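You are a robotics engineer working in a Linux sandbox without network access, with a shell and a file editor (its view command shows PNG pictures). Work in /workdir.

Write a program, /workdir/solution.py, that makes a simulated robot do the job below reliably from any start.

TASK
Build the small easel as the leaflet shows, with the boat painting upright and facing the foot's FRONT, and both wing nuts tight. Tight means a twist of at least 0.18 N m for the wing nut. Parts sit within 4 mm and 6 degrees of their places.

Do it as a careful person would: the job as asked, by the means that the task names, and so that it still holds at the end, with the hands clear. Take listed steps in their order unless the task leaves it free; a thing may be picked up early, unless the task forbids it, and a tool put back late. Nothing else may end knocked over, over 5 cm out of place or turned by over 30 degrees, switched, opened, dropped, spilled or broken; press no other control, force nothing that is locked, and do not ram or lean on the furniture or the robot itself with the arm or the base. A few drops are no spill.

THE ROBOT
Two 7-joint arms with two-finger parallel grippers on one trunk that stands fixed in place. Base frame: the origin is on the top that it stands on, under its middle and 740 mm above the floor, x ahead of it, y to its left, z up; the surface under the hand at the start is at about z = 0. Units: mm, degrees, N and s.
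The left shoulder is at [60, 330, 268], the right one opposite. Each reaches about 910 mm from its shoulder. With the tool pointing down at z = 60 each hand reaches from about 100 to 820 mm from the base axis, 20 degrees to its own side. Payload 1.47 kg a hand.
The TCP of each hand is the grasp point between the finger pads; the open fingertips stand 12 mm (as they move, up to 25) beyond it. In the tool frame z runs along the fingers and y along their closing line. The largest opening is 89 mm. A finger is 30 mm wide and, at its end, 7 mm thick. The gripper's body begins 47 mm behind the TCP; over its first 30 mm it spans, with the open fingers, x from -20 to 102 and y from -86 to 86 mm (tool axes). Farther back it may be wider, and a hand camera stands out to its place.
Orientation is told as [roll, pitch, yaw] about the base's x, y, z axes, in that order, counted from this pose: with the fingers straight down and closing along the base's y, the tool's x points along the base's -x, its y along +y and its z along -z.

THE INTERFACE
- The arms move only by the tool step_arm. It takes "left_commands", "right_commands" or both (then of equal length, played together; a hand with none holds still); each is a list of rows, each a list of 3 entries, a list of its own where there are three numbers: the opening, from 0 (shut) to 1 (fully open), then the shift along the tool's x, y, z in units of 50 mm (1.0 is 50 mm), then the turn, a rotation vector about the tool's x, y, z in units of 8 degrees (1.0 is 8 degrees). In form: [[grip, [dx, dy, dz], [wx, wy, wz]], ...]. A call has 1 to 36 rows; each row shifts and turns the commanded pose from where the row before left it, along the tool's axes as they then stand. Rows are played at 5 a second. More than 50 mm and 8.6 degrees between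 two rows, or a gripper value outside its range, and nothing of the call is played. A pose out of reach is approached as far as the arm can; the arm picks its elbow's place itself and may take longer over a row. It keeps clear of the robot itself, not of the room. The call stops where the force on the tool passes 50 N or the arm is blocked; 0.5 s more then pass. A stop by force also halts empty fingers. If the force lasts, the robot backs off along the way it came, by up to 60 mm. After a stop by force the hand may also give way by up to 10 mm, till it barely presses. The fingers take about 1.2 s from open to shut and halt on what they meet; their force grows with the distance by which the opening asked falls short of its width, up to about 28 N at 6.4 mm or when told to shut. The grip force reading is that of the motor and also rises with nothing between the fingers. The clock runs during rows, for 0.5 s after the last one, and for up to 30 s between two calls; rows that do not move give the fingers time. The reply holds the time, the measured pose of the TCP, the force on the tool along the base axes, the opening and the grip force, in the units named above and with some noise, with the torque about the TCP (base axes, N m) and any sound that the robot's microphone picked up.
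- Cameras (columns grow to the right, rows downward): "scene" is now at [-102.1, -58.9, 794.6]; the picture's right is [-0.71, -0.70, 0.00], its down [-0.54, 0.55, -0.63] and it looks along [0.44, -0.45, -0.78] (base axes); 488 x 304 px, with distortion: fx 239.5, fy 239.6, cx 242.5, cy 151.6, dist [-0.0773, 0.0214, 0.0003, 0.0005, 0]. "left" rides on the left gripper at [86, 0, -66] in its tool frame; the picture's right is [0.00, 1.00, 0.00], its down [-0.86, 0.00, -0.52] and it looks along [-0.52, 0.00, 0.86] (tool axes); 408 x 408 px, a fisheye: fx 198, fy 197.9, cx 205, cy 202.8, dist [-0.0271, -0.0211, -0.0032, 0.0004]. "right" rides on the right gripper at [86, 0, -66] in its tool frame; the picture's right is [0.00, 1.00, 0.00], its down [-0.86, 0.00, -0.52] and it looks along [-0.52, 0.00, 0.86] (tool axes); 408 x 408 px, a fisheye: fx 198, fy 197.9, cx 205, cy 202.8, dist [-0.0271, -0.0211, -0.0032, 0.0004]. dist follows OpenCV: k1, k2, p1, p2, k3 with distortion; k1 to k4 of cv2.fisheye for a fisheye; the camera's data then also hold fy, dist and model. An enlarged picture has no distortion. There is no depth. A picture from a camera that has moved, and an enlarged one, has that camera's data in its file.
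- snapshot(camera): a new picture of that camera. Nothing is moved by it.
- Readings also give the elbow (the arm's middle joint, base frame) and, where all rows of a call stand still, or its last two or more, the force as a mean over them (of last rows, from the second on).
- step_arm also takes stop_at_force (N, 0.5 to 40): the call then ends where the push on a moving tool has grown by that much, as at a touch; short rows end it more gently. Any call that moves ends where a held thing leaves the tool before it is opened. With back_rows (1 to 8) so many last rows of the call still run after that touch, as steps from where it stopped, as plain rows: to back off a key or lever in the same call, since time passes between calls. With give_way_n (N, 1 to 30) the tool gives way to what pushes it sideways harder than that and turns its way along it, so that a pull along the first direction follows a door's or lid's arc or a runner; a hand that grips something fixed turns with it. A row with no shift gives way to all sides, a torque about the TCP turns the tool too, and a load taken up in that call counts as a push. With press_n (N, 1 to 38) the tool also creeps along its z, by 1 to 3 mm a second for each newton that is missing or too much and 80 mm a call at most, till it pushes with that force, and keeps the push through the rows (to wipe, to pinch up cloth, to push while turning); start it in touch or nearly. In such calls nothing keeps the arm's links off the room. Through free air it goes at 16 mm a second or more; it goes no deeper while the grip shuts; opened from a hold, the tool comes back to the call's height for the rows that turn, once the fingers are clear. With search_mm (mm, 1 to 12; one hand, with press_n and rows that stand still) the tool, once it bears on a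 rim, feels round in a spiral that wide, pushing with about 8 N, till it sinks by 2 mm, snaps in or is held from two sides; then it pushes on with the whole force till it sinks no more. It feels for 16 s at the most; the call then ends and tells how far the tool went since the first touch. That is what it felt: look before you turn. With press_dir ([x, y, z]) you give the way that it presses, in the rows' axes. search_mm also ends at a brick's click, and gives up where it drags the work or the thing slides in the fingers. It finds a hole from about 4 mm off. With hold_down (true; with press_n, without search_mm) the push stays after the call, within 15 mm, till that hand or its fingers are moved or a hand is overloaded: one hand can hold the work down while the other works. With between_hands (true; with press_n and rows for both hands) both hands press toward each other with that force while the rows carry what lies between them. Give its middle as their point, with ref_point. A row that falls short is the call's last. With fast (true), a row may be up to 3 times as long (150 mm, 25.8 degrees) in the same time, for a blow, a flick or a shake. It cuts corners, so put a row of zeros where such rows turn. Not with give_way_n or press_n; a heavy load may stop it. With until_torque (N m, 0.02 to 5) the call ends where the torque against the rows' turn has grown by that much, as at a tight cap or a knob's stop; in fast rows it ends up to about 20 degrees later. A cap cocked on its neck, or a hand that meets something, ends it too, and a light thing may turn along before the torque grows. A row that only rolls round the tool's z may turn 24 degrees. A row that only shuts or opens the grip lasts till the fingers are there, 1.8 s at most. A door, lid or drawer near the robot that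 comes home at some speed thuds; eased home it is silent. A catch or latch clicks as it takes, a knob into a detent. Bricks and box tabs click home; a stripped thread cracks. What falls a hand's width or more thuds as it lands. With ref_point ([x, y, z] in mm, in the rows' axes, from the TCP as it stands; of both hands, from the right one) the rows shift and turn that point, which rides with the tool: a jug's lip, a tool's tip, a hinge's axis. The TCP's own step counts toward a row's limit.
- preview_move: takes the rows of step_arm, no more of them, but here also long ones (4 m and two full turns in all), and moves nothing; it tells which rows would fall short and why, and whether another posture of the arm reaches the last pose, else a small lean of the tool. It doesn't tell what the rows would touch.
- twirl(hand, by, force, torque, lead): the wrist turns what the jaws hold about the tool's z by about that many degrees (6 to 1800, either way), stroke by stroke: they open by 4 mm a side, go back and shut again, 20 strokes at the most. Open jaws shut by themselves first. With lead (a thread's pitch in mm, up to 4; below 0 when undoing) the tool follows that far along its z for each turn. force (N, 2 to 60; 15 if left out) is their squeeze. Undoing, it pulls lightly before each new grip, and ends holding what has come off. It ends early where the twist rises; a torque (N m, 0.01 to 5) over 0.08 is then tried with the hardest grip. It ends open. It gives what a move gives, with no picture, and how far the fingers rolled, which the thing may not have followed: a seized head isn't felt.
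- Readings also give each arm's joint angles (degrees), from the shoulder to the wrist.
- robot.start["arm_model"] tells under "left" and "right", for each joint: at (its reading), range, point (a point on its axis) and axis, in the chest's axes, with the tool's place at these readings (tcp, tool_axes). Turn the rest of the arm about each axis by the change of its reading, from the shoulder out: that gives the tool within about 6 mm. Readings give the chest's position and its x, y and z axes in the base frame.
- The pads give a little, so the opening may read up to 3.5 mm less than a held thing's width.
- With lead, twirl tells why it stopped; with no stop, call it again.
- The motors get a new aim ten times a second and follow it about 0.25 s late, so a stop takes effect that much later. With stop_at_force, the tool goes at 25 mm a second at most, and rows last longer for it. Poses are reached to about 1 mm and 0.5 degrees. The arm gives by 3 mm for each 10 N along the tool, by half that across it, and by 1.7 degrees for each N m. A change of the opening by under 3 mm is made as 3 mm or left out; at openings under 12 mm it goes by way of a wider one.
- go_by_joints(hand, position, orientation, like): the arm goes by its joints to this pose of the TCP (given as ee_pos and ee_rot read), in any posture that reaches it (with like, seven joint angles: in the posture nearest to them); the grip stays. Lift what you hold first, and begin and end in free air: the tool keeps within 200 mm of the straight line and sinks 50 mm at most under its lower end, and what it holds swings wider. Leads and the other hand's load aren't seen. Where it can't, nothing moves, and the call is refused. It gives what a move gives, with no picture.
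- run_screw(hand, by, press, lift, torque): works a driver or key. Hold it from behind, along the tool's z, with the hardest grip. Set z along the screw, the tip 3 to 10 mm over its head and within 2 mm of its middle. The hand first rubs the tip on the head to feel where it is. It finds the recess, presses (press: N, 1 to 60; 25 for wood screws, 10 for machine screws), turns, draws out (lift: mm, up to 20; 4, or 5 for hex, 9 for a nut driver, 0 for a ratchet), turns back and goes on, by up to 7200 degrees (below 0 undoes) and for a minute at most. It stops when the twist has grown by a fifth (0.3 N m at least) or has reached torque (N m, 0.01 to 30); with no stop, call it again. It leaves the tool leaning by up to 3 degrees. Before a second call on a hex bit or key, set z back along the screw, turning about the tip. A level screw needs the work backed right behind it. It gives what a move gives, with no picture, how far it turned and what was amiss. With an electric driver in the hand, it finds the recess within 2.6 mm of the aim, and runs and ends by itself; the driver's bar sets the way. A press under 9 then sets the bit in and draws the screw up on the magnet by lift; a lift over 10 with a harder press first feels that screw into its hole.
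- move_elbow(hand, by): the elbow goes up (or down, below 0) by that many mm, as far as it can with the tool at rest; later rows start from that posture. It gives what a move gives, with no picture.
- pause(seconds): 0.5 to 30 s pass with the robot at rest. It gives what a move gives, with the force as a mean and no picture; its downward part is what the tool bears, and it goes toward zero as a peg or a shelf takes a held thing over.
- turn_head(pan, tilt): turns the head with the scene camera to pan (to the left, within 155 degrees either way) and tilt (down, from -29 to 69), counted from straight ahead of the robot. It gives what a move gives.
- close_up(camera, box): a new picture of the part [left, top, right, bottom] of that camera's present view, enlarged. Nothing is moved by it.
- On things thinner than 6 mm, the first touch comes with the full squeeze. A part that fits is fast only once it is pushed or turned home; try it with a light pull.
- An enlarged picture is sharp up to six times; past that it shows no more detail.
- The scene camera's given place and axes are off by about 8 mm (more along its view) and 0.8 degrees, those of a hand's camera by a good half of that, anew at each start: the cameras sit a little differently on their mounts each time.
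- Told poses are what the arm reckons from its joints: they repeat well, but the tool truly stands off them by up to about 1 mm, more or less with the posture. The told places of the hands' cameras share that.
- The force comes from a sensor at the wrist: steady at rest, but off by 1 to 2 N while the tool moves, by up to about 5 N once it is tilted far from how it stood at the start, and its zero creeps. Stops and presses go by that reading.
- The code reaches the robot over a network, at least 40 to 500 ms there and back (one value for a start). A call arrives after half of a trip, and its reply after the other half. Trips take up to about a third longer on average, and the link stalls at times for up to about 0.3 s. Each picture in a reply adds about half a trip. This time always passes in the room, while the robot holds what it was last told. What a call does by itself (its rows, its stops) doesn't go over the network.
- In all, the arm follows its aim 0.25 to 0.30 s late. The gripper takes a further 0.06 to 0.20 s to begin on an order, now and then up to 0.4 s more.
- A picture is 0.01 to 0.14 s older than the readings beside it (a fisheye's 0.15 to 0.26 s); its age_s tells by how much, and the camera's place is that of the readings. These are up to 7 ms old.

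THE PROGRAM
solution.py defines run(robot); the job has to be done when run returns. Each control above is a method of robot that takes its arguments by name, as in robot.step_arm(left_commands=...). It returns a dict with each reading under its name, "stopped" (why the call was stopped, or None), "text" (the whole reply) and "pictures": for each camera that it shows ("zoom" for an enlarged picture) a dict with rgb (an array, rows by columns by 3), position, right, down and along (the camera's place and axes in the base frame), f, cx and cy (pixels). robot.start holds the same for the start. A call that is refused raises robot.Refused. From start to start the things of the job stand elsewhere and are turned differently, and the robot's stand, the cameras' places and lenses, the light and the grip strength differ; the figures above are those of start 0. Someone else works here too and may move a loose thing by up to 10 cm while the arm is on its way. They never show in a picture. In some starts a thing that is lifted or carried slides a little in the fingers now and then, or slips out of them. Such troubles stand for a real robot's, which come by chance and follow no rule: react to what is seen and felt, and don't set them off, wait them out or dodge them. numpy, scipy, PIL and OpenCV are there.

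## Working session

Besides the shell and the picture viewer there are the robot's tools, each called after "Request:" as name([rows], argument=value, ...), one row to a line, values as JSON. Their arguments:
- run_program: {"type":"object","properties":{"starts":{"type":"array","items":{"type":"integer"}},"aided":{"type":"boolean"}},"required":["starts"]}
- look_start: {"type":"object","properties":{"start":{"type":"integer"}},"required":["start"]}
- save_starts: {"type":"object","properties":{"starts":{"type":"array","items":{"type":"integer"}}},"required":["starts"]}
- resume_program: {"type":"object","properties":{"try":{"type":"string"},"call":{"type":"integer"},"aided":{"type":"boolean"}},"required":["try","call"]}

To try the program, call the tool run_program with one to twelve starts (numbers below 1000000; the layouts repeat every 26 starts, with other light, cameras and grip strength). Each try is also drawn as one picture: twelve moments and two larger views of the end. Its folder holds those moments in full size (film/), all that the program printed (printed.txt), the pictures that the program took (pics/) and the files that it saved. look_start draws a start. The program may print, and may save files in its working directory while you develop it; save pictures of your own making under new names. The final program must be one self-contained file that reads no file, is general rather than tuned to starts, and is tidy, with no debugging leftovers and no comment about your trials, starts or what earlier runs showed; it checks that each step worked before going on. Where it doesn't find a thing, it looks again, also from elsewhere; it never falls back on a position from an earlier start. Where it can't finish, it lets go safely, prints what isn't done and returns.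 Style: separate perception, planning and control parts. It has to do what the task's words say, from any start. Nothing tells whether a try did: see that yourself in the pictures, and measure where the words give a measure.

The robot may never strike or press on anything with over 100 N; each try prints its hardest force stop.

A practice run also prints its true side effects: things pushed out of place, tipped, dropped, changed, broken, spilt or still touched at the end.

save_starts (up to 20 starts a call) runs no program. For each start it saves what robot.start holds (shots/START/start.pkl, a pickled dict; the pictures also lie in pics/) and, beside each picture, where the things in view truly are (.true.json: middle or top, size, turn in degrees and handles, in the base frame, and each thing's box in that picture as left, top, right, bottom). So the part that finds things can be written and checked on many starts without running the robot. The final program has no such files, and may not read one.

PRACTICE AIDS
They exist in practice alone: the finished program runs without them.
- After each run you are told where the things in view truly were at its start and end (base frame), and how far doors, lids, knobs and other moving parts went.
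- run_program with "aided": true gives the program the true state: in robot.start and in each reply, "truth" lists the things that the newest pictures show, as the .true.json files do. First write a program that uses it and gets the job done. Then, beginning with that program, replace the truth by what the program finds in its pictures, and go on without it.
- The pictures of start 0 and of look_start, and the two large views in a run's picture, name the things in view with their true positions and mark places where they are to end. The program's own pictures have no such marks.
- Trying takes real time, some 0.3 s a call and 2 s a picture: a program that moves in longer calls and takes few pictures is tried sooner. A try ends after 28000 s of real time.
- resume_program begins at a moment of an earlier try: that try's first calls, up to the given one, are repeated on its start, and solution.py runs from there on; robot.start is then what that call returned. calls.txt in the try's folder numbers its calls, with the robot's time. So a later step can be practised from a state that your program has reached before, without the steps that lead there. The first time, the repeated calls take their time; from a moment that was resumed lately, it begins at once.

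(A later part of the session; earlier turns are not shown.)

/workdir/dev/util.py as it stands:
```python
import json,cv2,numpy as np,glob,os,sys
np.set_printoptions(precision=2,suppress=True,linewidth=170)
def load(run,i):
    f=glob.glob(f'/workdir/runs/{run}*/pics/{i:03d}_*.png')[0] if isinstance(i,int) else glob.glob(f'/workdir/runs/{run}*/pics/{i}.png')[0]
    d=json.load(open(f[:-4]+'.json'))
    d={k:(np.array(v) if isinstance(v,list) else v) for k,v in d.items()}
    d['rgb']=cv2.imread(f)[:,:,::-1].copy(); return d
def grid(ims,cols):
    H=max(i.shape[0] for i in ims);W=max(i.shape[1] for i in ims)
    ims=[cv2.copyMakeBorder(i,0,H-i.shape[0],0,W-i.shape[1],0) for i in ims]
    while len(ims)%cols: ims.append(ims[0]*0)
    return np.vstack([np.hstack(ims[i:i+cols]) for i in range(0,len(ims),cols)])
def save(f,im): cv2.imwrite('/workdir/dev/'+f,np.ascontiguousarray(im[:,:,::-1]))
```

```bash
cd /workdir/dev && cat src/c_catalogue.py src/a_geometry.py
```

```text
# ======================================================================================
# The catalogue. A part's frame is that of the built easel: x right, y back, z up.
# ======================================================================================

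CAMERA = pose((86, 0, -66), np.c_[Y, unit([-0.8565, 0, -0.5162]), unit([-0.5162, 0, 0.8565])])
WIDEST = 88.8


def fingertip_depth(opening):
    """How far the fingertips stand beyond the TCP; they swing on links 55 mm long."""
    return np.sqrt(55 ** 2 - (opening / 2 - 8.9) ** 2) - 30


@functools.lru_cache(maxsize=None)
def hand_shape(opening):
    tip, pad = fingertip_depth(opening), opening / 2
    hand = Shape()
    for side in (1, -1):
        hand.add_solid(box_corners(box(-16, 16, side * pad, side * (pad + 7), tip - 48, tip)))
        hand.add_solid(box_corners(box(-16, 16, side * pad, side * (pad + 13), tip - 48, tip - 12)))
        hand.add_solid(box_corners(box(-16, 16, side * (pad + 4), side * (pad + 19), tip - 54, tip - 36)))
        hand.add_solid(box_corners(box(-8, 8, side * (pad + 10), side * (56 + 0.35 * opening), -85, tip - 45)))
    return hand.add_solid(box_corners(box(-26, 26, -54, 54, -80, -44)))


@functools.lru_cache(maxsize=None)
def hand_boxes(opening):
    """The room that the fingers, the gripper's body, its camera and the wrist take."""
    body = [box(-35, 35, -54, 54, -180, -80), box(-62, -35, -18, 18, -120, -78),
            box(70, 106, -14, 14, -100, -58), box(30, 80, -4.5, 4.5, -126, -80)]
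    return hand_shape(opening).boxes + Boxes.of(body) + Boxes.of([box(-10, 10, -10, 10, -270, -200)], radius=34)


@dataclass
class Grasp:
    """The tool's pose in the part's frame, the part's width between the pads, and how poor a hold it is."""

    tool: np.ndarray
    width: float
    cost: float
    closes: bool = True


def pinches(points, across, width, leans, depths, cost=0.0, asides=(0,)):
    """Grasps that close along `across` on each point, the better ones first in each list.

    The tool points down, but for its lean about the closing line, which raises the camera.
    The fingertips end a depth beyond the point, and their middle lies aside of it.
    """
    grasps = []
    for (a, point), (b, lean), (c, depth), (d, aside), side in itertools.product(
            *map(enumerate, (points, leans, depths, asides)), (1, -1)):
        closing = side * unit(across)
        down = -Z if abs(closing[2]) < 0.5 else Y
        tool = pose(point, np.c_[np.cross(closing, down), closing, down]) @ turn(Y, lean)
        grasps.append(Grasp(tool @ shift(x=aside, z=depth - fingertip_depth(width)), width, cost + a + b + c + d))
    return grasps


def by_a_corner(x, y, z, width, lean, corner, cost):
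    """Grasps that close along x and lean toward y or -y, with the fingertips' lower (1) or upper (-1) corner at the point."""
    return [grasp for side, sense in itertools.product((1, -1), (1, -1))
            for grasp in pinches([(x, side * y, z)], X, width, [sense * lean], [0], cost, [16 * sense * corner])
            if grasp.tool[1, 2] * side > 0]


def along_x(offsets, y, z):
    return [(x, y, z) for x in offsets]


@dataclass(eq=False)
class Kind:
    """A kind of thing."""

    name: str
    shape: Shape
    rests: list = field(default_factory=lambda: [np.eye(4)])    # turns in which it can lie, the usual one first
    twins: list = field(default_factory=lambda: [np.eye(4)])    # turns that leave it the same
    places: list = field(default_factory=list)                  # its poses in the foot's frame
    grasps: list = field(default_factory=list)                  # for building it in
    carries: list = field(default_factory=list)                 # further grasps, for moving it on the table
    pulls: list = field(default_factory=list)                   # grasps and hooks for pulling it over the table
    travel: float = 0.0                                         # how far above its place it is free of the easel
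    stand_off: float = 0.0                                      # how far in front of that it waits
    play: tuple = (0.6, 0.6)                                    # how widely to feel for its place, along tool x and y

    def waiting(self, target):
        """The pose in which it waits before it is lowered to the target."""
        return shift(z=self.travel + 22) @ target @ shift(y=-self.stand_off)

    def resting(self, x, y, yaw, rest=0):
        """The pose in which it lies on the table with its middle over (x, y)."""
        turned = turn(Z, yaw) @ self.rests[rest] @ pose(-self.shape.middle)
        return shift(x, y, -apply(turned, self.shape.corners)[:, 2].min()) @ turned


HALF_TURN = [np.eye(4), turn(Z, 180)]
ON_FACE, ON_BACK, UPSIDE_DOWN = turn(X, 90), turn(X, -90), turn(X, 180)
SPAN, UPRIGHT_Y = 70, -5
LEANS = (0, 15, -15, 30, -30)


def make_foot():
    shape = Shape().add_blocks(
        both_sides(box(54, 86, -85, 85, 0, 28), box(54, 86, -45, -21, 28, 44)) + [box(-54, 54, -70.5, -45, 7, 28)],
        both_sides(box(61.8, 78.2, -12.2, 2.2, 6, 28), box(54, 86, 46.5, 63.5, 15.5, 28)))
    shape.add_print(np.array([[-30, -67, 28], [30, -67, 28], [30, -49, 28], [-30, -49, 28]]), Z)
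    return Kind('foot', shape, pulls=[grasp for x, lean in itertools.product((-SPAN, SPAN), (20, 35, 50))
                                      for grasp in by_a_corner(x, -80, 4, 32, lean, 1, lean / 20)])


def make_rail():
    shape = Shape().add_blocks([box(-86, 86, -8, 8, 12, 26), box(-53.5, 53.5, -8, 8, 0, 12)])
    return Kind('back rail', shape, [np.eye(4), ON_FACE, UPSIDE_DOWN], HALF_TURN, [shift(0, 55, 3.5)],
                pinches(along_x((0, 20, -20), 0, 14), Y, 16, LEANS, (10, 5, 0)),
                pinches(along_x((45, -45, 70, -70), 0, 18), Y, 16, LEANS, (8,), 4), travel=28, play=(0.3, 0.45))


def make_upright():
    shape = Shape().add_blocks([box(-14, 14, -7, 7, 22, 38)])
    shape.add_hull(np.vstack([box_corners(box(-8, 8, -7, 7, 1.5, 22)), box_corners(box(-6.6, 6.6, -5.6, 5.6, 0, 1))]))
    shape.add_hull(np.vstack([box_corners(box(-10, 10, -7, 7, 38, 210.5)), box_corners(box(-7, 7, -4, 4, 211, 214))]))
    shape.drop_edges(lambda x, y, z: np.isin(z, (22, 38)) & (np.abs(x) < 10) & (np.abs(y) < 7))
    shape.warm = False
    shape.add_cylinder(3, 214, 237, rims=(1,)).add_circle(2.05, 238, 1)

    def by_the_shaft(leans):
        points = [(0, 0, z) for z in (100, 120, 80, 140, 160)]
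        depths = (5 - 16 * np.abs(np.cos(np.radians(leans)))) / np.abs(np.sin(np.radians(leans)))
        return sum((pinches(points, X, 20, [lean], [depth], cost) for cost, (lean, depth) in enumerate(zip(leans, depths))), [])

    return Kind('upright', shape, [ON_BACK], HALF_TURN, [shift(x, UPRIGHT_Y, 6) for x in (-SPAN, SPAN)],
                by_the_shaft((-55, -45, -65, -75, -90)), by_the_shaft((-90, 90, 110, -110, 70)), travel=22, play=(1.4, 0.7))


def make_ledge():
    shape = Shape().add_blocks([box(-135, 135, -27, 27, 0, 12)], both_sides(box(59.3, 80.7, 5.3, 20.7, 0, 12)))
    shape.add_hull(np.vstack([box_corners(box(-85, 85, -19.5, -13.5, 12, 18)), box_corners(box(-85, 85, -17, -16, 19, 21))]))
    for x in (-113, 113):
        shape.add_circle(15.5, 12, 1, -1, x, -3)

    def across(offsets, leans):
        return [grasp for x, lean in itertools.product(offsets, leans)
                for grasp in pinches(along_x((x, -x), 0, 6), Y, 54, [lean], [4 - abs(lean) / 3.6], x / 40 + abs(lean) / 15)]

    hooks = [replace(grasp, closes=False) for x, lean in itertools.product((0, 25, -25, 50, -50), (30, 42, 54))
             for grasp in by_a_corner(x, 32 + 9 * np.tan(np.radians(lean)), 3, 66, lean, 1, lean / 20 + abs(x) / 25)]
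    astride = pinches([(0, 0, 6)], Y, 54, (0,), (4.5,), asides=(17,))
    return Kind('ledge', shape, places=[shift(0, -18, 44)], grasps=astride + pinches([(0, -16.5, 12.6)], Y, 6, (0,), (0,), 3),
                carries=across((0, 25), LEANS), pulls=hooks + across((60, 110), LEANS), travel=200)


def make_painting():
    shape = Shape(warm=False).add_blocks([box(-80, 80, -8, 8, 0, 120)])
    grasps = pinches(along_x((0, 15, -15, 30, -30), 0, 110), Y, 16, (0, -10, 10, -20, 20, -30, 30), (12, 6))
    return Kind('painting', shape, [np.eye(4), ON_BACK, ON_FACE], places=[shift(0, -21.5, 56)], grasps=grasps,
                travel=12, stand_off=28, play=(0.2, 0.9))


def make_clamp():
    shape = Shape().add_blocks([box(-95, 95, -23, 23, 8, 22), box(-40, 40, -21, -17, 0, 8), box(-40, 40, 2, 6, 0, 8)],
                               both_sides(box(59.3, 80.7, 1.3, 16.7, 8, 22)))
    return Kind('canvas clamp', shape, [shift(), UPSIDE_DOWN], places=[shift(0, -14, 168)],
                grasps=pinches(along_x((0, 15, -15), 0, 15), Y, 46, LEANS, (10, 5)),
                carries=pinches(along_x((45, -45, 75, -75), 0, 15), Y, 46, LEANS, (7,), 4), travel=76)


def make_head_rail():
    shape = Shape().add_blocks([box(-92, 92, -12, 12, 0, 12)])
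    for x in (-SPAN, SPAN):
        shape.add_circle(4, 12, 1, -1, x).add_circle(4, 0, -1, -1, x)
    return Kind('head rail', shape, [np.eye(4), ON_FACE], HALF_TURN, [shift(0, UPRIGHT_Y, 221)],
                pinches(along_x((0, 20, -20), 0, 6), Y, 24, LEANS, (4.5, 0, -4)),
                pinches(along_x((45, -45, 75, -75), 0, 6), Y, 24, LEANS, (4.5, 0), 4), travel=24)


def make_nut():
    shape = Shape(1.2).add_cylinder(8.5, 0, 10).add_circle(3.1, 10, 1, -1).add_circle(3.1, 0, -1, -1)
    wing = [(6.5, 10.2), (8, 3), (12, 3.1), (18.9, 13.3), (18.3, 21), (12.2, 21)]
    for side in (1, -1):
        shape.add_hull([(side * x, y, z) for x, z in wing for y in (-2, 2)])
    by_the_tips = [grasp for lean, z, cost in ((90, 35, 0), (80, 33, 0), (72, 32, 1), (45, 22.5, 2), (38, 21, 2))
                   for grasp in by_a_corner(0, 6, z, 37.5, lean, -1, cost)]
    return Kind('wing nut', shape, [np.eye(4), ON_FACE], HALF_TURN, [shift(x, UPRIGHT_Y, 238.5) for x in (-SPAN, SPAN)],
                pinches([(0, 0, 11.7)], Y, 4, (0,), (0,)), by_the_tips, travel=6)


def make_cup():
    shape = Shape(warm=False).add_cylinder(18.5, 14, 32).add_cylinder(15, 0, 14, rims=(-1,)).add_circle(16, 32, 1, -1)
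    rounds = [turn(Z, angle) for angle in range(0, 360, 20)]

    def all_round(leans, depths):
        return sum((pinches([(0, 0, 24)], apply(T, Y), 37, leans, depths) for T in rounds[:9]), [])

    return Kind('dipper cup', shape, twins=rounds, places=[shift(x, -21, 42) for x in (-113, 113)],
                grasps=all_round((-30, -40, -20, 30, 40, 55), (2, -2)), carries=all_round((0,), (10,)), travel=14)


def make_holder():
    return Kind('holder', Shape().add_blocks([box(-60, 60, -30, 30, 0, 7), box(-60, 60, 9.5, 20, 7, 29),
                                              box(-60, 60, -20, -9.5, 7, 29)]), twins=HALF_TURN)


BOARD = shift(0, -96.5, 2) @ turn(X, -30)
LEAFLET_LINES = {286: [(-197, -11)], 250: [], 213: [(-195, -115), (-93, -12), (33, 67), (128, 176)], 178: [],
                 125: [(-169, -133), (-69, -31), (33, 67), (133, 167)], 93: [], 36: [(-171, -132), (-52, 0), (70, 180)]}


def make_leaflet():
    shape = Shape(warm=False).add_solid(box_corners(box(-210, 210, 0, 110, 0, 160)), BOARD)
    shape.add_solid(box_corners(box(-210, 210, 0, 45, 160, 305)), BOARD)
    return Kind('leaflet', shape.add_solid(box_corners(box(-210, 210, 0, 97, 0, 100))))


FOOT, RAIL, UPRIGHT, LEDGE, PAINTING = make_foot(), make_rail(), make_upright(), make_ledge(), make_painting()
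CLAMP, HEAD_RAIL, NUT, CUP = make_clamp(), make_head_rail(), make_nut(), make_cup()
HOLDER, LEAFLET = make_holder(), make_leaflet()
LEAFLET_STEPS = [RAIL, UPRIGHT, UPRIGHT, LEDGE, PAINTING, CLAMP, HEAD_RAIL, NUT, NUT, CUP, CUP]
INVENTORY = [LEAFLET, FOOT, HOLDER] + LEAFLET_STEPS
WOODEN = (FOOT, LEDGE, CLAMP, UPRIGHT, HEAD_RAIL, RAIL)


ROUGH = 10.0


@dataclass(eq=False)
class Thing:
    """A thing as last seen; `doubt` is how many mm its pose may be off, `place` where it was built in."""

    kind: Kind
    pose: np.ndarray
    doubt: float = 1.0
    place: np.ndarray = None

    @property
    def middle(self):
        return apply(self.pose, self.kind.shape.middle)


class Scene(list):
    """The things on the table."""

    def of_kind(self, kind):
        return [thing for thing in self if thing.kind is kind]

    def loose(self, kind):
        return [thing for thing in self.of_kind(kind) if thing.place is None]

    def built(self, kind):
        return [thing for thing in self.of_kind(kind) if thing.place is not None]

    @property
    def foot(self):
        return self.of_kind(FOOT)[0]

    def free_places(self, kind):
        return [place for place in kind.places if not any(thing.place is place for thing in self)]

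    def steps_left(self):
        return [kind for kind in dict.fromkeys(LEAFLET_STEPS) for _ in self.free_places(kind)]

    def missing(self):
        return [kind for kind in dict.fromkeys(INVENTORY) if len(self.of_kind(kind)) < INVENTORY.count(kind)]

    def with_riders(self, thing):
        """The thing and whatever moves along with it."""
        return [other for other in self if other is thing or (thing.kind is FOOT and other.place is not None)]

    def move(self, thing, T):
        motion = T @ inverse(thing.pose)
        for other in self.with_riders(thing):
            other.pose = motion @ other.pose

    def copy(self):
        return Scene(replace(thing) for thing in self)

    def around(self, *things):
        """The (shape, pose) pairs of all but these things."""
        return [(other.kind.shape, other.pose) for other in self if other not in things]
import contextlib
import functools
import itertools
from dataclasses import dataclass, field, replace

import cv2
import numpy as np
from scipy.optimize import least_squares
from scipy.sparse.csgraph import dijkstra
from scipy.spatial import ConvexHull
from scipy.spatial.transform import Rotation

# ======================================================================================
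# Geometry. Poses are 4 x 4 matrices; lengths are in mm and angles in degrees.
# ======================================================================================

X, Y, Z = np.eye(3)
TOOL_DOWN = np.diag([-1.0, 1.0, -1.0])


def unit(v):
    v = np.asarray(v, float)
    return v / (np.linalg.norm(v, axis=-1, keepdims=True) + 1e-12)


def pose(place=(0, 0, 0), axes=None):
    T = np.eye(4)
    T[:3, 3] = place
    if axes is not None:
        T[:3, :3] = axes
    return T


def shift(x=0.0, y=0.0, z=0.0):
    return pose((x, y, z))


def turn(axis, degrees=1.0):
    return pose(axes=Rotation.from_rotvec(np.asarray(axis, float) * degrees, degrees=True).as_matrix())


def inverse(T):
    return pose(-T[:3, :3].T @ T[:3, 3], T[:3, :3].T)


def apply(T, points):
    return np.asarray(points, float) @ T[:3, :3].T + T[:3, 3]


def rotation_vector(T):
    return Rotation.from_matrix(T[:3, :3]).as_rotvec(degrees=True)


def twist_pose(twist):
    """The pose for a small motion given as three shifts and a rotation vector."""
    return pose(twist[:3], turn(twist[3:])[:3, :3])


def pose_twist(T):
    return np.r_[T[:3, 3], rotation_vector(T)]


def apart(A, B):
    """The distance and the angle between two poses."""
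    return np.linalg.norm(A[:3, 3] - B[:3, 3]), np.linalg.norm(rotation_vector(inverse(A) @ B))


def between(A, B, share):
    place = A[:3, 3] + share * (B[:3, 3] - A[:3, 3])
    return pose(place, (A @ turn(rotation_vector(inverse(A) @ B), share))[:3, :3])


def bearing(v):
    return np.degrees(np.arctan2(v[1], v[0]))


def box(x0, x1, y0, y1, z0, z1):
    return np.array([sorted((x0, x1)), sorted((y0, y1)), sorted((z0, z1))], float)


def box_corners(b):
    return np.array(list(itertools.product(*b)))


def both_sides(*boxes):
    """The boxes and their mirror images about x = 0."""
    return list(boxes) + [box(*-b[0], *b[1], *b[2]) for b in boxes]


def ring(radius, z, x=0.0, y=0.0, count=16):
    a = np.arange(count) * 2 * np.pi / count
    return np.c_[x + radius * np.cos(a), y + radius * np.sin(a), np.full(count, z)]
```

```bash
cd /workdir/dev && cat src/g_planning.py
```

```text
# ======================================================================================
# Planning, part 2: free ways, grasps and places to look from
# ======================================================================================

TABLE = Boxes.of([box(-2000, 2000, -2000, 2000, -100, 0)])
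PARKED = np.array([-25.0, -30, 0, 105, 0, 105, -25])
HOVER = 55
SWIVELS = (0, 35, -35, 65, -65)


def raised(T, height):
    return shift(z=height) @ T


def line(A, B, step=8.0):
    """Poses along the straight way between two poses."""
    distance, angle = apart(A, B)
    return np.array([between(A, B, share) for share in np.linspace(0, 1, int(max(distance / step, angle / 4)) + 2)])


def trunk_boxes(working, idle):
    """What the working arm must not meet of the robot: its own pedestal, the head's mast and the parked arm."""
    pedestals = [box(x - 22, x + 22, y - 22, y + 22, 0, z + 20) for x, y, z in (working.shoulder, idle.shoulder)]
    parked = idle.links(PARKED) + hand_boxes(WIDEST).at(idle.forward(PARKED)[0])
    return Boxes.of(pedestals + [box(-10, 10, -10, 10, 0, 900)], radius=42) + parked.at(np.eye(4), 22)


def nearest_place(scene, kind, T):
    return min(scene.free_places(kind), key=lambda place: apart(scene.foot.pose @ place, T)[0])


@dataclass
class Transfer:
    """How to bring a thing to a target pose: the grasp, the jaws' opening round it, and the postures over both ends.

    Without an `entry` posture the thing is not lifted but pulled over the table.
    """

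    thing: Thing
    target: np.ndarray
    grasp: Grasp
    opening: float
    hover: np.ndarray
    entry: np.ndarray
    cost: float


@dataclass
class Outlook:
    """A part's turn in a rehearsal: a planner for the scene as it would be then, the part's double in it, and the cost."""

    planner: 'Planner'
    double: Thing
    cost: float

    def cost_from(self, T, moved=None):
        """The cost of building the part in if it, or another thing of the scene, lay in this pose."""
        scene = self.planner.scene
        moved = moved or self.double
        before = [thing.pose for thing in scene]
        scene.move(moved, T)
        transfer = self.planner.fitting(self.double)
        for thing, earlier in zip(scene, before):
            thing.pose = earlier
        return transfer.cost if transfer else np.inf


class Planner:
    """Plans for one arm among the things on the table."""

    SLACK = 14
    ROOM = 16
    AWKWARD = 8

    def __init__(self, chain, trunk, scene):
        self.chain, self.trunk, self.scene = chain, trunk, scene
        self.fog = Boxes.of([])
        self.known = {}
        self.shunned = []

    def expect_unknown(self, height):
        """Keep off everything up to this height, all round the arm's pedestal, for what may stand there unseen."""
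        sides = [shift(*self.chain.shoulder[:2]) @ turn(Z, angle) for angle in range(0, 360, 90)]
        self.fog = Boxes.of([box(180, 2000, -2000, 2000, 0, height)] if height else []).at(sides)

    def things(self, without=()):
        """The boxes of the table, which comes first, and of the things."""
        return sum((thing.kind.shape.boxes.at(thing.pose, thing.doubt) for thing in self.scene if thing not in without), TABLE)

    def obstacles(self, without=()):
        return self.things(without) + self.fog

    def tool_room(self, tools, bulk, obstacles):
        """The room that is left round `bulk`, boxes that ride with the tool, at each of the poses."""
        return bulk.at(tools).gaps(obstacles + self.trunk).reshape(-1, len(bulk.radii)).min(1)

    def arm_room(self, postures, obstacles):
        """The room round the arm's links in each of the postures."""
        count = len(np.atleast_2d(postures))
        return self.chain.links(postures).gaps(obstacles + self.trunk[1:]).reshape(-1, count).min(0)

    def strain(self, postures):
        """A cost that grows toward the joints' limits, the stretched arm and the folded wrist."""
        q = np.atleast_2d(postures)
        excess = [45 - self.chain.slack(q), 0.5 * (q[:, 3] - 150), 45 - q[:, 3], q[:, 5] - 105, -35 - q[:, 5],
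                  0.5 * (np.abs(q[:, 4]) - 75), 0.6 * (22 - np.abs(q[:, 5])), 0.3 * np.abs(q[:, 2])]
        return (np.maximum(excess, 0) / 8).sum(0)

    def allowed(self, postures):
        q = np.atleast_2d(postures)
        return (self.chain.slack(q) > self.SLACK) & (q[:, 3] > 30) & (q[:, 3] < 177) & (q[:, 1] > -80) & (q[:, 5] < 132)

    def can_follow(self, tools, posture, obstacles):
        """The postures in which the arm follows the poses from about this one, or None if it can't."""
        q, reached = self.chain.solve(tools, np.tile(posture, (len(tools), 1)))
        steady = np.abs(np.diff(q, axis=0)).max(initial=0) < 25
        return q if reached.all() and steady and self.allowed(q).all() and self.arm_room(q, obstacles).min() > 0 else None

    def posture_for(self, tools, obstacles):
        """The easiest posture at the first pose from which the arm can follow all of them, and its strain."""
        for swivel in SWIVELS:
            options, reached = self.chain.postures(tools[0], swivel)
            ways = [self.can_follow(tools, posture, obstacles) for posture in options[reached]]
            ways = [(q[0], self.strain(q).max()) for q in ways if q is not None]
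            if ways or not (swivel or reached.any()):
                break
        return min(ways, key=lambda way: way[1], default=(None, np.inf))

    def escape(self, tool, bulk, obstacles, posture=None):
        """The end of a short straight way out into free room, or None."""
        here = self.tool_room(tool, bulk, obstacles)[0]
        if here >= self.ROOM:
            return tool
        inward = unit((self.chain.shoulder - tool[:3, 3]) * [1, 1, 0])
        sideways = [unit(Z * rise + side) for rise in (0.7, 0.1) for side in ring(1, 0, count=12)]
        for direction in [Z, -tool[:3, 2], unit(Z + inward)] + sideways:
            tools = np.array([pose(direction * length) @ tool for length in range(0, 260, 5)])
            room = self.tool_room(tools, bulk, obstacles)
            free = np.argmax(room >= self.ROOM)
            if free and room[:free].min() > min(here - 0.5, 1.5):
                if posture is None or self.can_follow(tools[:free + 1], posture, TABLE) is not None:
                    return tools[free]
        return None

    def _waypoints(self, posture):
        """Postures with the tool higher up, nearer to the shoulder or farther off, and to either side."""
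        tool = self.chain.forward(posture)[0][0]
        reach = (tool[:3, 3] - self.chain.shoulder) * [1, 1, 0]
        steps = [*itertools.product((50, 110, 180, 260, 340), (0, 0.15, 0.35, -0.4), [0]),
                 *itertools.product((0, 120, 240), (0.03, 0.2), (-110, 110))]
        tools = np.array([pose(Z * rise - share * reach + aside * np.cross(Z, unit(reach))) @ tool for rise, share, aside in steps])
        q, ok = self.chain.solve(tools, np.tile(posture, (len(tools), 1)))
        return q[ok & self.allowed(q)]

    def route(self, start, goal, bulk, obstacles):
        """Postures by way of which the arm gets from one posture to another, or None."""
        nodes = np.vstack([start, goal, *map(self._waypoints, (start, goal, (start + goal) / 2))])
        tools = self.chain.forward(nodes)[0]
        places = tools[:, :3, 3]
        lengths = np.linalg.norm(nodes[:, None] - nodes, axis=2) + 0.3 * np.linalg.norm(places[:, None] - places, axis=2) + 15
        ends_room = self.tool_room(tools[:2], bulk, obstacles)

        def wanted(points):
            away = np.linalg.norm(points[:, None] - places[:2], axis=2)
            return np.minimum(np.minimum(ends_room - 1, 6) + 0.15 * away, self.ROOM).min(1)

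        def free(a, b):
            count = int(np.abs(nodes[a] - nodes[b]) @ [12, 12, 6, 8, 4, 5, 2.5] / 22) + 3
            q = np.linspace(nodes[a], nodes[b], count)
            passed = self.chain.forward(q)[0]
            return ((self.tool_room(passed, bulk, obstacles) >= wanted(passed[:, :3, 3])).all()
                    and self.arm_room(q, obstacles).min() > min(0, self.arm_room(start, obstacles)[0] - 1))

        cramped = self.tool_room(tools, bulk, obstacles) < wanted(places)
        lengths[cramped] = lengths[:, cramped] = np.inf
        checked = set()
        for _ in range(600):
            total, before = dijkstra(lengths, indices=0, return_predecessors=True)
            if not np.isfinite(total[1]):
                break
            path = [1]
            while path[0]:
                path.insert(0, before[path[0]])
            for a, b in sorted(zip(path, path[1:]), key=min):
                if (a, b) not in checked and not free(a, b):
                    lengths[a, b] = lengths[b, a] = np.inf
                    lengths[[a, b]] += 3
                    break
                checked.add((a, b))
            else:
                return nodes[path[1:]]
        return None

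    def way(self, start, goal, bulk, obstacles):
        """A whole way between two postures: a pose to leave by, postures to pass, and the last pose; or None."""
        ends = []
        for posture in (start, goal):
            tool = self.chain.forward(posture)[0][0]
            clear = self.escape(tool, bulk, obstacles, posture)
            clear = tool if clear is None else clear
            ends.append((tool, clear, self.chain.solve(clear, posture)[0][0]))
        postures = self.route(ends[0][2], ends[1][2], bulk, obstacles)
        return None if postures is None else (ends[0][1], postures, ends[1][0])

    def _once(self, method, tool, obstacles, *more):
        """The method's result for this tool pose among these obstacles, worked out only once."""
        key = method.__name__, (tool.round(2) + 0).tobytes(), hash(obstacles.frames.tobytes() + obstacles.radii.tobytes())
            self.known[key] = method(tool, obstacles, *more)

    def picking(self, tool, obstacles, width):
        """The jaws' opening, the posture over the thing and a cost for taking hold in this pose; None if it won't do."""
        if tool[2, 2] > -0.4 or abs(tool[2, 1]) > 0.35:
            return None
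        if self.tool_room(tool, hand_boxes(width), obstacles)[0] < 0.5:
            return None
        way = line(raised(tool, HOVER), tool)
        for narrowness, spare in enumerate((22, 14, 9, 6)):
            opening = min(width + spare, WIDEST)
            if self.tool_room(way, hand_boxes(opening), obstacles[1:]).min() > min(spare / 4, 3):
                posture, strain = self.posture_for(way, obstacles)
                return None if posture is None else (opening, posture, strain + narrowness)
        return None

    def placing(self, tool, obstacles, width, kind, target):
        """The posture over the target and a cost for letting go in this pose; None if it won't do."""
        opened = hand_boxes(min(width + 8, WIDEST))
        if self.tool_room(tool, opened, obstacles)[0] < 0.3:
            return None
        for_good = min(apart(self.scene.foot.pose @ place, target)[0] for place in kind.places) < 5
        if not for_good:
            way = line(raised(tool, HOVER), tool)
        else:
            above = raised(tool, kind.travel)
            way = np.vstack([line(kind.waiting(target) @ inverse(target) @ tool, above), line(above, tool)])
        room = self.tool_room(way, hand_boxes(width), obstacles[1:]).min()
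        posture, strain = self.posture_for(way, obstacles) if room > 0.3 else (None, 0)
        bulk = hand_boxes(width) + kind.shape.boxes.at(inverse(tool) @ target)
        if (posture is None or self.escape(tool, opened, obstacles + kind.shape.boxes.at(target)) is None
                or self.escape(way[0], bulk, obstacles, posture) is None):
            return None
        if kind is NUT and for_good:
            strain += abs(posture[6] + 90 * self.chain.roll_sense(posture)) / 15
        return posture, strain + max(0, 4 - room) / 4

    def wariness(self, tool):
        """A cost for tool poses that have led to trouble before."""
        return sum(cost for T, cost in self.shunned if max(apart(tool, T)) < 6)

    def picks(self, thing, grasps, obstacles):
        """The grasps by which the thing can be taken, the better ones first, each with what `picking` tells."""
        for grasp in sorted(grasps, key=lambda grasp: grasp.cost):
            tool = thing.pose @ grasp.tool
            pick = self._once(self.picking, tool, obstacles, grasp.width)
            if pick:
                yield grasp, pick[0], pick[1], pick[2] + self.wariness(tool)

    def placings(self, kind, grasp, targets, obstacles):
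        """The targets at which a thing can be let go from this grasp, each with what `placing` tells."""
        for target in targets:
            tool = target @ grasp.tool
            place = self._once(self.placing, tool, obstacles, grasp.width, kind, target)
            if place:
                yield target, place[0], place[1] + self.wariness(tool)

    def transfer(self, thing, targets, grasps):
        """The best way to bring the thing to one of the target poses, or None."""
        obstacles = self.obstacles([thing])
        best = None
        for grasp, opening, hover, taking in self.picks(thing, grasps, obstacles):
            if best and grasp.cost >= best.cost - 0.3:
                break
            if not best or grasp.cost + taking < best.cost:
                for target, entry, letting_go in self.placings(thing.kind, grasp, targets, obstacles):
                    cost = grasp.cost + taking + letting_go + np.abs(hover - entry).max() / 300
                    if not best or cost < best.cost:
                        best = Transfer(thing, target, grasp, opening, hover, entry, cost)
        return best

    def targets(self, kind):
        turns = [turn(Z, angle) for angle in range(0, 360, 20)] if kind is NUT else kind.twins
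        return [self.scene.foot.pose @ place @ T for place in self.scene.free_places(kind) for T in turns]

    def fitting(self, thing):
        """The best way to build the thing in from where it lies, or None."""
        return self.transfer(thing, self.targets(thing.kind), thing.kind.grasps)

    def passable(self, transfer):
        """Whether there is a way for the arm between the transfer's ends, with the thing in hand."""
        thing, grasp = transfer.thing, transfer.grasp
        bulk = hand_boxes(grasp.width) + thing.kind.shape.boxes.at(inverse(grasp.tool))
        return self.way(transfer.hover, transfer.entry, bulk, self.obstacles([thing])) is not None

    def next_fitting(self, kind):
        """The best way to build in any loose part of this kind, or None."""
        for _ in range(6):
            best = min(filter(None, map(self.fitting, self.scene.loose(kind))), key=lambda transfer: transfer.cost, default=None)
            if best is None or self.passable(best):
                return best
            self.shunned.append((best.target @ best.grasp.tool, 3))
        return None

    def rehearse(self):
        """Go through the remaining steps in thought; returns an outlook for each part, in their order."""
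        outlooks = {}
        scene = self.scene.copy()
        for kind in itertools.takewhile(lambda kind: scene.loose(kind), scene.steps_left()):
            planner = Planner(self.chain, self.trunk, scene)
            transfer = planner.next_fitting(kind)
            double = transfer.thing if transfer else min(scene.loose(kind), key=lambda thing: np.linalg.norm(thing.middle - self.chain.shoulder))
            outlooks[self.scene[scene.index(double)]] = Outlook(planner, double, transfer.cost if transfer else np.inf)
            place = nearest_place(scene, kind, transfer.target if transfer else double.pose)
            built = Thing(kind, scene.foot.pose @ place, 0.5, place)
            scene = Scene(built if thing is double else replace(thing) for thing in scene)
        return outlooks

    def free_spots(self, thing, reserved):
        """Poses in which the thing would lie clear of the others and of the finished easel, the handiest first."""
        kind, shoulder = thing.kind, self.chain.shoulder
        standing = np.vstack([apply(other.pose, other.kind.shape.corners) for other in self.scene] + [shoulder, shoulder * [1, -1, 1]])
        borders = ConvexHull(standing[:, :2]).equations
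        grid = np.array(list(itertools.product(np.arange(100, 800, 25.0), np.arange(-900, 400, 25.0))))
        reach = np.linalg.norm(grid - shoulder[:2], axis=1)
        turns = range(0, 360 // min(len(kind.twins), 2), 20) if kind is not CUP else [0]
        lying = np.array([kind.resting(0, 0, yaw) for yaw in turns])
        spots = np.array([shift(*place) @ lying for place in grid[(reach > 240) & (reach < 700)]]).reshape(-1, 4, 4)
        bounds = np.c_[kind.shape.corners.min(0), kind.shape.corners.max(0)]
        corners = spots[:, :2, :3] @ box_corners(bounds).T + spots[:, :2, 3:]
        spots = spots[(borders[:, :2] @ corners + borders[:, 2:]).max((1, 2)) < 0]
        easel = sum((part.shape.boxes.at(self.scene.foot.pose @ part.places, 15) for part in (LEDGE, UPRIGHT)), self.trunk)
        room = Boxes.of([bounds]).at(spots).gaps(self.obstacles([thing])[1:] + easel + reserved, 50)
        middles = spots[:, :3, :3] @ kind.shape.middle + spots[:, :3, 3]
        effort = (np.linalg.norm(middles - thing.middle, axis=1) / 4 - 3 * room
                  + np.abs(np.linalg.norm(middles - shoulder, axis=1) - 540) / 3)
        order = np.argsort(effort)
        spots = spots[order[room[order] > 12]]
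        return [*spots[:12], *spots[12::max(len(spots) // 60, 1)]]

    def carrying(self, thing, outlook, cost, reserved=Boxes.of([])):
        """A way to carry the thing to where building it in costs less than `cost`, or None.

        A wing nut that lies on its side is stood up on the head rail, where the hand can come from the side.
        """
        kind, later = thing.kind, outlook.planner
        grasps = [pick[0] for pick in itertools.islice(self.picks(thing, kind.grasps + kind.carries, self.obstacles([thing])), 30)]
        targets, obstacles = later.targets(kind), later.obstacles([outlook.double])
        if not any(grasp.cost + effort < cost for grasp in kind.grasps for _, _, effort in later.placings(kind, grasp, targets, obstacles)):
            return None
        if kind is NUT and thing.pose[2, 2] < 0.7:
            vacant = later.scene.steps_left() == self.scene.steps_left()
            spots = [rail.pose @ shift(x, 0, 12) @ turn(Z, yaw) for rail in self.scene.built(HEAD_RAIL) if vacant
                     for x, yaw in ((0, 0), (0, 30), (0, -30), (30, 60), (30, 120), (-30, 60), (-30, 120))]
        else:
            spots = self.free_spots(thing, reserved) if grasps else []
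        best = None
        for spot in spots:
            onward = outlook.cost_from(spot)
            transfer = self.transfer(thing, [spot @ twin for twin in kind.twins], grasps) if onward < cost else None
            if transfer and self.passable(transfer):
                best, cost = transfer, onward - 1
                if cost < 2:
                    break
        return best

    def pulls(self, thing, lengths):
        """The ways to pull the thing over the table toward the robot, straight or in a bow."""
        group = self.scene.with_riders(thing)
        obstacles = self.obstacles(group)
        inward = unit((self.chain.shoulder - thing.middle) * [1, 1, 0])
        for grasp, opening, hover, effort in itertools.islice(self.picks(thing, thing.kind.pulls, self.obstacles([thing])), 8):
            tool = thing.pose @ grasp.tool
            bulk = sum((other.kind.shape.boxes.at(inverse(tool) @ other.pose) for other in group), hand_boxes(opening))
            room = min(self.tool_room(tool, bulk, obstacles[1:])[0] - 0.5, 8)
            ahead = inward if grasp.closes else unit(-tool[:3, 2] * [1, 1, 0])
            slants, bend = ((0, 35, -35, 65, -65), 0.4) if grasp.closes else ((0, 14, -14), 0.18)
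            for slant, curl in itertools.product(slants, (0, bend, -bend)):
                for length in lengths:
                    step = apply(turn(Z, slant + curl * length / 2), ahead) * length
                    moved = pose(thing.middle + step) @ turn(Z, curl * length) @ pose(-thing.middle)
                    way = line(tool, moved @ tool, 15)
                    if unit(step) @ inward < 0.3 or self.tool_room(way, bulk, obstacles[1:]).min() < room:
                        break
                    if self.can_follow(way, hover, obstacles) is not None:
                        cost = grasp.cost + effort + length / 60 + 0.7 * bool(slant) + 0.7 * bool(curl)
                        yield Transfer(thing, moved @ thing.pose, grasp, opening, hover, None, cost)

    def pulling(self, thing, outlook):
        """The best pull after which a far part can be built in, or at least be lifted; or None."""
        obstacles = self.obstacles([thing])
        best, least = None, outlook.cost - 3
        for pull in sorted(self.pulls(thing, range(30, 220, 30)), key=lambda pull: pull.cost):
            if pull.cost / 2 > least - 0.5:
                break
            picks = self.picks(replace(thing, pose=pull.target), thing.kind.grasps + thing.kind.carries, obstacles)
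            lifting = min((grasp.cost + effort for grasp, _, _, effort in itertools.islice(picks, 4)), default=np.inf)
            cost = min(outlook.cost_from(pull.target), self.AWKWARD + lifting) + pull.cost / 2
            if cost < least:
                best, least = pull, cost
        return best

    def pulling_easel(self, outlook):
        """A short pull on the easel's foot that brings a part's place within reach, or None."""
        pulls = sorted(self.pulls(self.scene.foot, [40]), key=lambda pull: pull.cost)[:30]
        costs = [outlook.cost_from(pull.target, outlook.planner.scene.foot) + pull.cost / 4 for pull in pulls]
        return pulls[np.argmin(costs)] if min(costs, default=np.inf) < outlook.cost else None

    def detour(self, thing, outlooks):
        """The next move that helps a part which could hardly be built in from where it lies, or None."""
        outlook = outlooks[thing]
        transfer = self.carrying(thing, outlook, outlook.cost - 3) or self.pulling(thing, outlook)
        if transfer or not thing.kind.pulls or outlook.planner.pulling(outlook.double, outlook):
            return transfer
        pull = Planner(self.chain, self.trunk, Scene(other for other in self.scene if other is thing or other not in outlooks)).pulling(thing, outlook)
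        if pull:
            moving = hand_boxes(pull.opening).at(pull.grasp.tool) + thing.kind.shape.boxes
            lane = moving.at(line(thing.pose, pull.target, 20), 10)
            for other in outlooks:
                if other is not thing and other.kind.shape.boxes.at(other.pose).gaps(lane).min() < 0:
                    return self.carrying(other, outlooks[other], 2 * self.AWKWARD, lane)
        return None

    def preparation(self):
        """The next move that has to come before the next step, for its sake or a later one's; or None."""
        outlooks = self.rehearse()
        hindered = (thing for thing, outlook in outlooks.items() if outlook.cost > self.AWKWARD)
        transfer = next(filter(None, (self.detour(thing, outlooks) for thing in hindered)), None)
        first = next(iter(outlooks.values()))
        return transfer or (self.pulling_easel(first) if first.cost == np.inf else None)

    def stations(self, target, distance, slants, bulk, bearings=range(0, 360, 30)):
        """Postures from which the hand's camera has the target in plain sight, the easiest first.

        A slant is the angle between the line of sight and the vertical; above 0 the tool leans further than the camera.
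        """
        obstacles = self.obstacles()
        eyes = np.array([pose(target) @ turn(Z, way) @ pose(axes=TOOL_DOWN) @ turn(Y, 31 - slant)
                         @ pose(axes=CAMERA[:3, :3]) @ shift(z=-distance) for slant in slants for way in bearings])
        tools = eyes @ inverse(CAMERA)
        near = target + unit(eyes[:, :3, 3] - target) * 75
        good = (self.tool_room(tools, bulk, obstacles) > self.ROOM) & (capsules(eyes[:, :3, 3], near, 4).gaps(self.things()) > 0)
        if not good.any():
            return np.zeros((0, 7))
        q, reached = self.chain.postures(tools[good])
        q = q[reached]
        if len(q):
            q = q[self.allowed(q) & (self.arm_room(q, obstacles) > 5)]
        return q[np.argsort(self.strain(q), kind='stable')]
```

```bash
cd /workdir/dev && cat aid.py build.py lib.py rep.py ed.py; ls /workdir /workdir/runs | tail -40
```

```text
NAMES={'canvas clamp':CLAMP,'canvas holder':HOLDER,'dipper cup':CUP,'easel foot':FOOT,'easel ledge':LEDGE,'easel upright':UPRIGHT,'head rail':HEAD_RAIL,'leaflet':LEAFLET,'notched back rail':RAIL,'small boat painting':PAINTING,'wing nut':NUT}
def things_of(tr):
    out=[]
    for t in tr:
        k=NAMES.get(t['name'])
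        if k is None: continue
        x,y,z=t['centre']
        if k is LEAFLET: out.append(Thing(k,shift(x,y)@turn(Z,t['yaw']),5)); continue
        T=k.resting(x,y,t['yaw'],1 if (k is NUT and t['tilt']>45) else 0)
        if k is PAINTING: T=raised(T,8)
        out.append(Thing(k,T,1.5))
    return out
np.set_printoptions(precision=2,suppress=True,linewidth=170)
_n=[0]
import builtins
def out(*a,**k):
    k.pop('flush',None)
    with open('log.txt','a') as f: builtins.print(*a,file=f,**k)
def print(*a,**k):
    out(*a,**k)
    if str(a[0] if a else '').startswith(('Setback','Not done','The easel')): builtins.print(f'[{_calls[0]}]',*a,**k)
def draw(view,items,k=1.5,others=()):
    im=cv2.resize(view.rgb,None,fx=k,fy=k,interpolation=cv2.INTER_CUBIC)
    for sh,T in items:
        sc=EdgeScan(view,sh,T,T,2,others)
        if sc.count:
            for p,o in zip(sc.pixels,sc.outline): cv2.circle(im,tuple(np.round((p*k+(k-1)/2)*8).astype(int)),7,(0,255,0) if o else (0,128,255),-1,cv2.LINE_AA,3)
    return im
KINDS=[FOOT,RAIL,UPRIGHT,LEDGE,PAINTING,CLAMP,HEAD_RAIL,NUT,CUP,HOLDER,LEAFLET]
DUMP=True; RESUME=None; _B=[None]; _calls=[0]
class Spy:
    def __init__(s,r): s._r=r; s.start=r.start; s.Refused=r.Refused
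    def __getattr__(s,k):
        f=getattr(s._r,k)
        def g(**a):
            try: return f(**a)
            finally: _calls[0]+=1
        return g
def checkpoint():
    import pickle
    b=_B[0]
    if b is None: return
    d=dict(things=[(KINDS.index(t.kind),t.pose,t.doubt,None if t.place is None else [i for i,P in enumerate(t.kind.places) if P is t.place][0]) for t in b.scene],
      mount=b.arm.mount,grip=b.arm.grip,held=None if b.held is None else b.scene.index(b.held),hold=None if b.hold is None else vars(b.hold),
      extra={k:v for k,v in vars(b).items() if isinstance(v,(np.ndarray,float,int))},table=getattr(b.planner,'table',None),lens={k:v for k,v in b.arm.lens.picture.items() if k!='rgb'})
    with open('ck.pkl','ab') as f: pickle.dump((_calls[0],d),f)
def restore(robot,d):
    robot.start['pictures']={'right':dict(d['lens'],rgb=np.zeros((408,408,3),np.uint8)),'left':dict(d['lens'],rgb=np.zeros((408,408,3),np.uint8))}
    b=Builder(robot); _B[0]=b
    b.scene+=[Thing(KINDS[k],T,dd,None if p is None else KINDS[k].places[p]) for k,T,dd,p in d['things']]
    b.arm.mount,b.arm.grip=d['mount'],d['grip']; vars(b).update(d['extra'])
    if d['table'] is not None: b.planner.table=d['table']
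    if d['held'] is not None: b.held,b.hold=b.scene[d['held']],Grasp(**d['hold'])
    return b
def note(tag,*a):
    checkpoint(); out(f'[{_calls[0]}]',end=' ')
    if len(a)>1 and isinstance(a[1],Fit):
        th,fit,views=a[:3]; P=a[3] if len(a)>3 else pose(th.middle); sh=a[4] if len(a)>4 else th.kind.shape
        _n[0]+=1
        out(f'{tag}#{_n[0]}',th.kind.name,'sup %.2f n %d'%(fit.support,fit.points),pose_twist(inverse(P)@fit.pose@inverse(th.pose)@P),flush=True)
        if tag in('hold','SLID') and DUMP:
            for t in _B[0].arm.readings.get('truth',[]):
                if NAMES.get(t['name']) is th.kind and np.linalg.norm(t['centre']-th.middle)<20: print('    truth-fit',(t['centre']-apply(fit.pose,th.kind.shape.middle))@P[:3,:3])
        if DUMP:
            import pickle; pickle.dump(dict(kind=KINDS.index(th.kind),guess=th.pose,fit=fit.pose,pivot=P,views=[(v.picture,v.mount,v.blockers[0][1] if v.blockers else None) for v in views],opening=_B[0].arm.opening),open(f'n{_n[0]:03d}_{tag}.pkl','wb'))
        ims=[draw(v,[(sh,fit.pose)]) for v in views[:4]]
        if ims: cv2.imwrite(f'n{_n[0]:03d}_{tag}.jpg',np.hstack(ims)[:,:,::-1])
    else: out(tag,*[round(float(x),2) if isinstance(x,(float,np.floating)) else x for x in a],flush=True)
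def aided_setup(robot):
    """both arms up, left parked, things from the truth"""
    robot=Spy(robot)
    if RESUME:
        import pickle,base64; _calls[0],d=pickle.loads(base64.b64decode(RESUME)); return restore(robot,d)
    b=_B[0]=Builder(robot); L=Arm(robot,'left'); tr={}
    def add(r):
        for t in r.get('truth',[]): tr[(t['name'],round(t['centre'][0]/10),round(t['centre'][1]/10))]=t
    add(robot.start)
    L.glide(raised(L.tool,50)); L.swing(PARKED)
    b.arm.readings=L.readings; b.arm.glide(raised(b.arm.tool,50))
    b.arm.swing(b.arm.chain.postures(pose((400,-250,380),TOOL_DOWN)@turn(Z,180))[0][0,0])
    add(robot.snapshot(camera='right')); add(robot.snapshot(camera='scene')); add(robot.snapshot(camera='left'))
    b.scene+=things_of(tr.values()); print(len(b.scene),'things')
    return b
import sys,glob,re
# build.py [extra files...]: dev build;  build.py final: without DEV lines
final=sys.argv[1:]==['final']
s=''.join(open(f).read() for f in sorted(glob.glob('/workdir/dev/src/*.py')))
if final: s=''.join(l for l in s.splitlines(True) if not l.rstrip().endswith('# DEV'))
else:
    s+=open('/workdir/dev/aid.py').read()
    if '@' in sys.argv:
        import pickle,base64
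        i=sys.argv.index('@'); run,call=sys.argv[i+1],int(sys.argv[i+2]); del sys.argv[i:]
        f=open(glob.glob(f'/workdir/runs/{run}_*/ck.pkl')[0],'rb'); best=None
        while f.peek(1):
            c,d=pickle.load(f)
            if c<=call: best=(c,d)
        print('checkpoint',best[0]); s+='RESUME=%r\n'%base64.b64encode(pickle.dumps((call,best[1]))).decode()
    for f in sys.argv[1:]: s+='\n'+open('/workdir/dev/'+f).read()
open('/workdir/solution.py','w').write(s); compile(s,'s','exec'); print(len(s.splitlines()),'lines')
import glob as _g
for _f in sorted(_g.glob('/workdir/dev/src/*.py')): exec(compile(open(_f).read(),_f,'exec'))
exec(open('/workdir/dev/aid.py').read())
print=builtins.print; out=lambda *a,**k:builtins.print(*a,**k)
from util import *
import pickle,time
from layouts import truth
def dump(run,n):
    d=pickle.load(open(_g.glob(f'/workdir/runs/{run}_*/n{n:03d}_*.pkl')[0],'rb')); d['kind']=KINDS[d['kind']]
    d['views']=[View(p,m,[(hand_shape(round(d['opening'])),T)]) for p,m,T in d['views']]; return d
def start(s): return pickle.load(open(f'/workdir/shots/{s}/start.pkl','rb'))
def worst(pl,tools,bulk,without):
    b=bulk.at(tools); out=[]
    for t in pl.scene:
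        if t in without: continue
        g=b.gaps(t.kind.shape.boxes.at(t.pose,t.doubt)); out.append((round(g.min(),1),t.kind.name,int(g.argmin()%len(bulk.radii))))
    for o,n in((pl.trunk,'trunk'),(TABLE,'table')): g=b.gaps(o); out.append((round(g.min(),1),n,int(g.argmin()%len(bulk.radii))))
    return [(float(a),b,c) for a,b,c in sorted(out)[:2]]
def planner(scene,s=0):
    ch=Chain(start(s),'right'); return Planner(ch,trunk_boxes(ch,Chain(start(s),'left')),scene)
def setup(s):
    scene=Scene(things_of(truth(s)))
    for t in scene: t.doubt=5 if t.kind is LEAFLET else 1
    return scene,planner(scene,s)
def whypick(pl,th,grasps,n=8):
    ob=pl.obstacles([th]); k=0
    for g in sorted(grasps,key=lambda g:g.cost):
        tool=th.pose@g.tool
        if tool[2,2]>-.4: continue
        p=pl.picking(tool,ob,g.width); Q,ok=pl.chain.postures(tool)
        print('  pick %.1f'%g.cost,g.tool[:3,3].round(),'lean %.0f'%np.degrees(np.arcsin(tool[2,0])),p and round(p[2],1),worst(pl,line(raised(tool,55),tool),hand_boxes(g.width+6),[th]),Q[0,0].round(),ok[0,0],pl.arm_room(Q[0,:1],ob).round())
        k+=1
        if k>=n: break
def upto(s,n):
    scene,pl=setup(s); foot=scene.foot
    for kind in LEAFLET_STEPS[:n]:
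        th=max(scene.loose(kind),key=lambda t:t.pose[2,2]); th.place=scene.free_places(kind)[0]; th.pose=foot.pose@th.place
    return scene,pl
def topview(scene,extra=(),k=.45,title=''):
    im=np.full((int(950*k),int(1300*k),3),255,np.uint8); P=lambda p:np.c_[(330-p[:,1])*k,(900-p[:,0])*k].astype(np.int32)
    for r in(300,500,700): cv2.circle(im,tuple(P(np.array([[60,-330]]))[0].tolist()),int(r*k),(220,220,220))
    for t in scene:
        for s in t.kind.shape.solids: cv2.polylines(im,[cv2.convexHull(P(apply(t.pose,s)))],True,(0,0,0),1,cv2.LINE_AA)
    for b,c in extra:
        for F,h in zip(b.frames,b.halves): cv2.polylines(im,[cv2.convexHull(P(apply(F,box_corners(np.c_[-h,h]))))],True,c,1,cv2.LINE_AA)
    cv2.putText(im,title,(5,20),0,.6,(0,0,0)); return im
def ck(run,call=1e9):
    f=open(_g.glob(f'/workdir/runs/{run}_*/ck.pkl')[0],'rb'); best=None
    while f.peek(1):
        c,d=pickle.load(f)
        if c<=call: best=d
    scene=Scene(Thing(KINDS[k],T,dd,None if p is None else KINDS[k].places[p]) for k,T,dd,p in best['things'])
    return scene,planner(scene),best
def surveys(): return sorted(_g.glob('/workdir/runs/04[12]_*/survey.pkl'),key=lambda f:int(f.split('start')[1].split('/')[0])%26)
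def survey(f,calibrated=False):
    d=pickle.load(open(f,'rb')); m=d['mount'] if calibrated else None
    V=lambda l:[View(p,m,[(hand_shape(89),T)]) for p,T in l]
    d['start']=int(f.split('start')[1].split('/')[0])
    d['inner']=V(d['inner'][-4:]); d['outer']=V(d['outer']); d['close']=[(KINDS[k],T,V(l)) for k,T,l in d['close']]
    d['things']=[Thing(KINDS[k],T) for k,T in d['things']]
    return d
import sys,glob,re
# rep.py RUN [pattern]: the telling lines of each try's log
pat=sys.argv[2] if len(sys.argv)>2 else 'SETBACK|doubtful|recognise|REFUSED|resync|touch|Not done|The easel'
for d in sorted(glob.glob(f'/workdir/runs/{sys.argv[1]}*'),key=lambda d:int(d.split('start')[1])):
    try: L=open(d+'/log.txt').read().splitlines()
    except FileNotFoundError: continue
    s=int(d.split('start')[1]); print('==',d.split('/')[-1],'layout',s%26)
    for l in L:
        if re.search(pat,l): print('  ',l[:170])
def sub(f,a,b,n=1):
    f='/workdir/dev/'+f; s=open(f).read(); assert a in s,(f,a); open(f,'w').write(s.replace(a,b,n))
def cut(f,a,b,new):
    f='/workdir/dev/'+f; s=open(f).read(); i=s.index(a); j=s.index(b,i) if b else len(s); open(f,'w').write(s[:i]+new+s[j:])
A,B,C,D,E,F,G,H,I,J='src/a_geometry.py src/b_shapes.py src/c_catalogue.py src/d_vision.py src/e_search.py src/f_kinematics.py src/g_planning.py src/h_control.py src/i_worker.py src/j_job.py'.split()
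019_start7
020_start15
021_start15
022_start15
023_start15
024_start12
025_start2
026_start2
027_start2
028_start2
029_start2
030_start2
031_start2
032_start2
033_start2
034_start2
035_start2
036_start2
037_start2
038_start2
039_start0
040_start6
041_start0
041_start8
042_start108
042_start113
042_start117
042_start27
042_start31
042_start36
042_start54
042_start58
042_start63
042_start81
042_start85
042_start90
043_start40
043_start41
044_start40
044_start41
```

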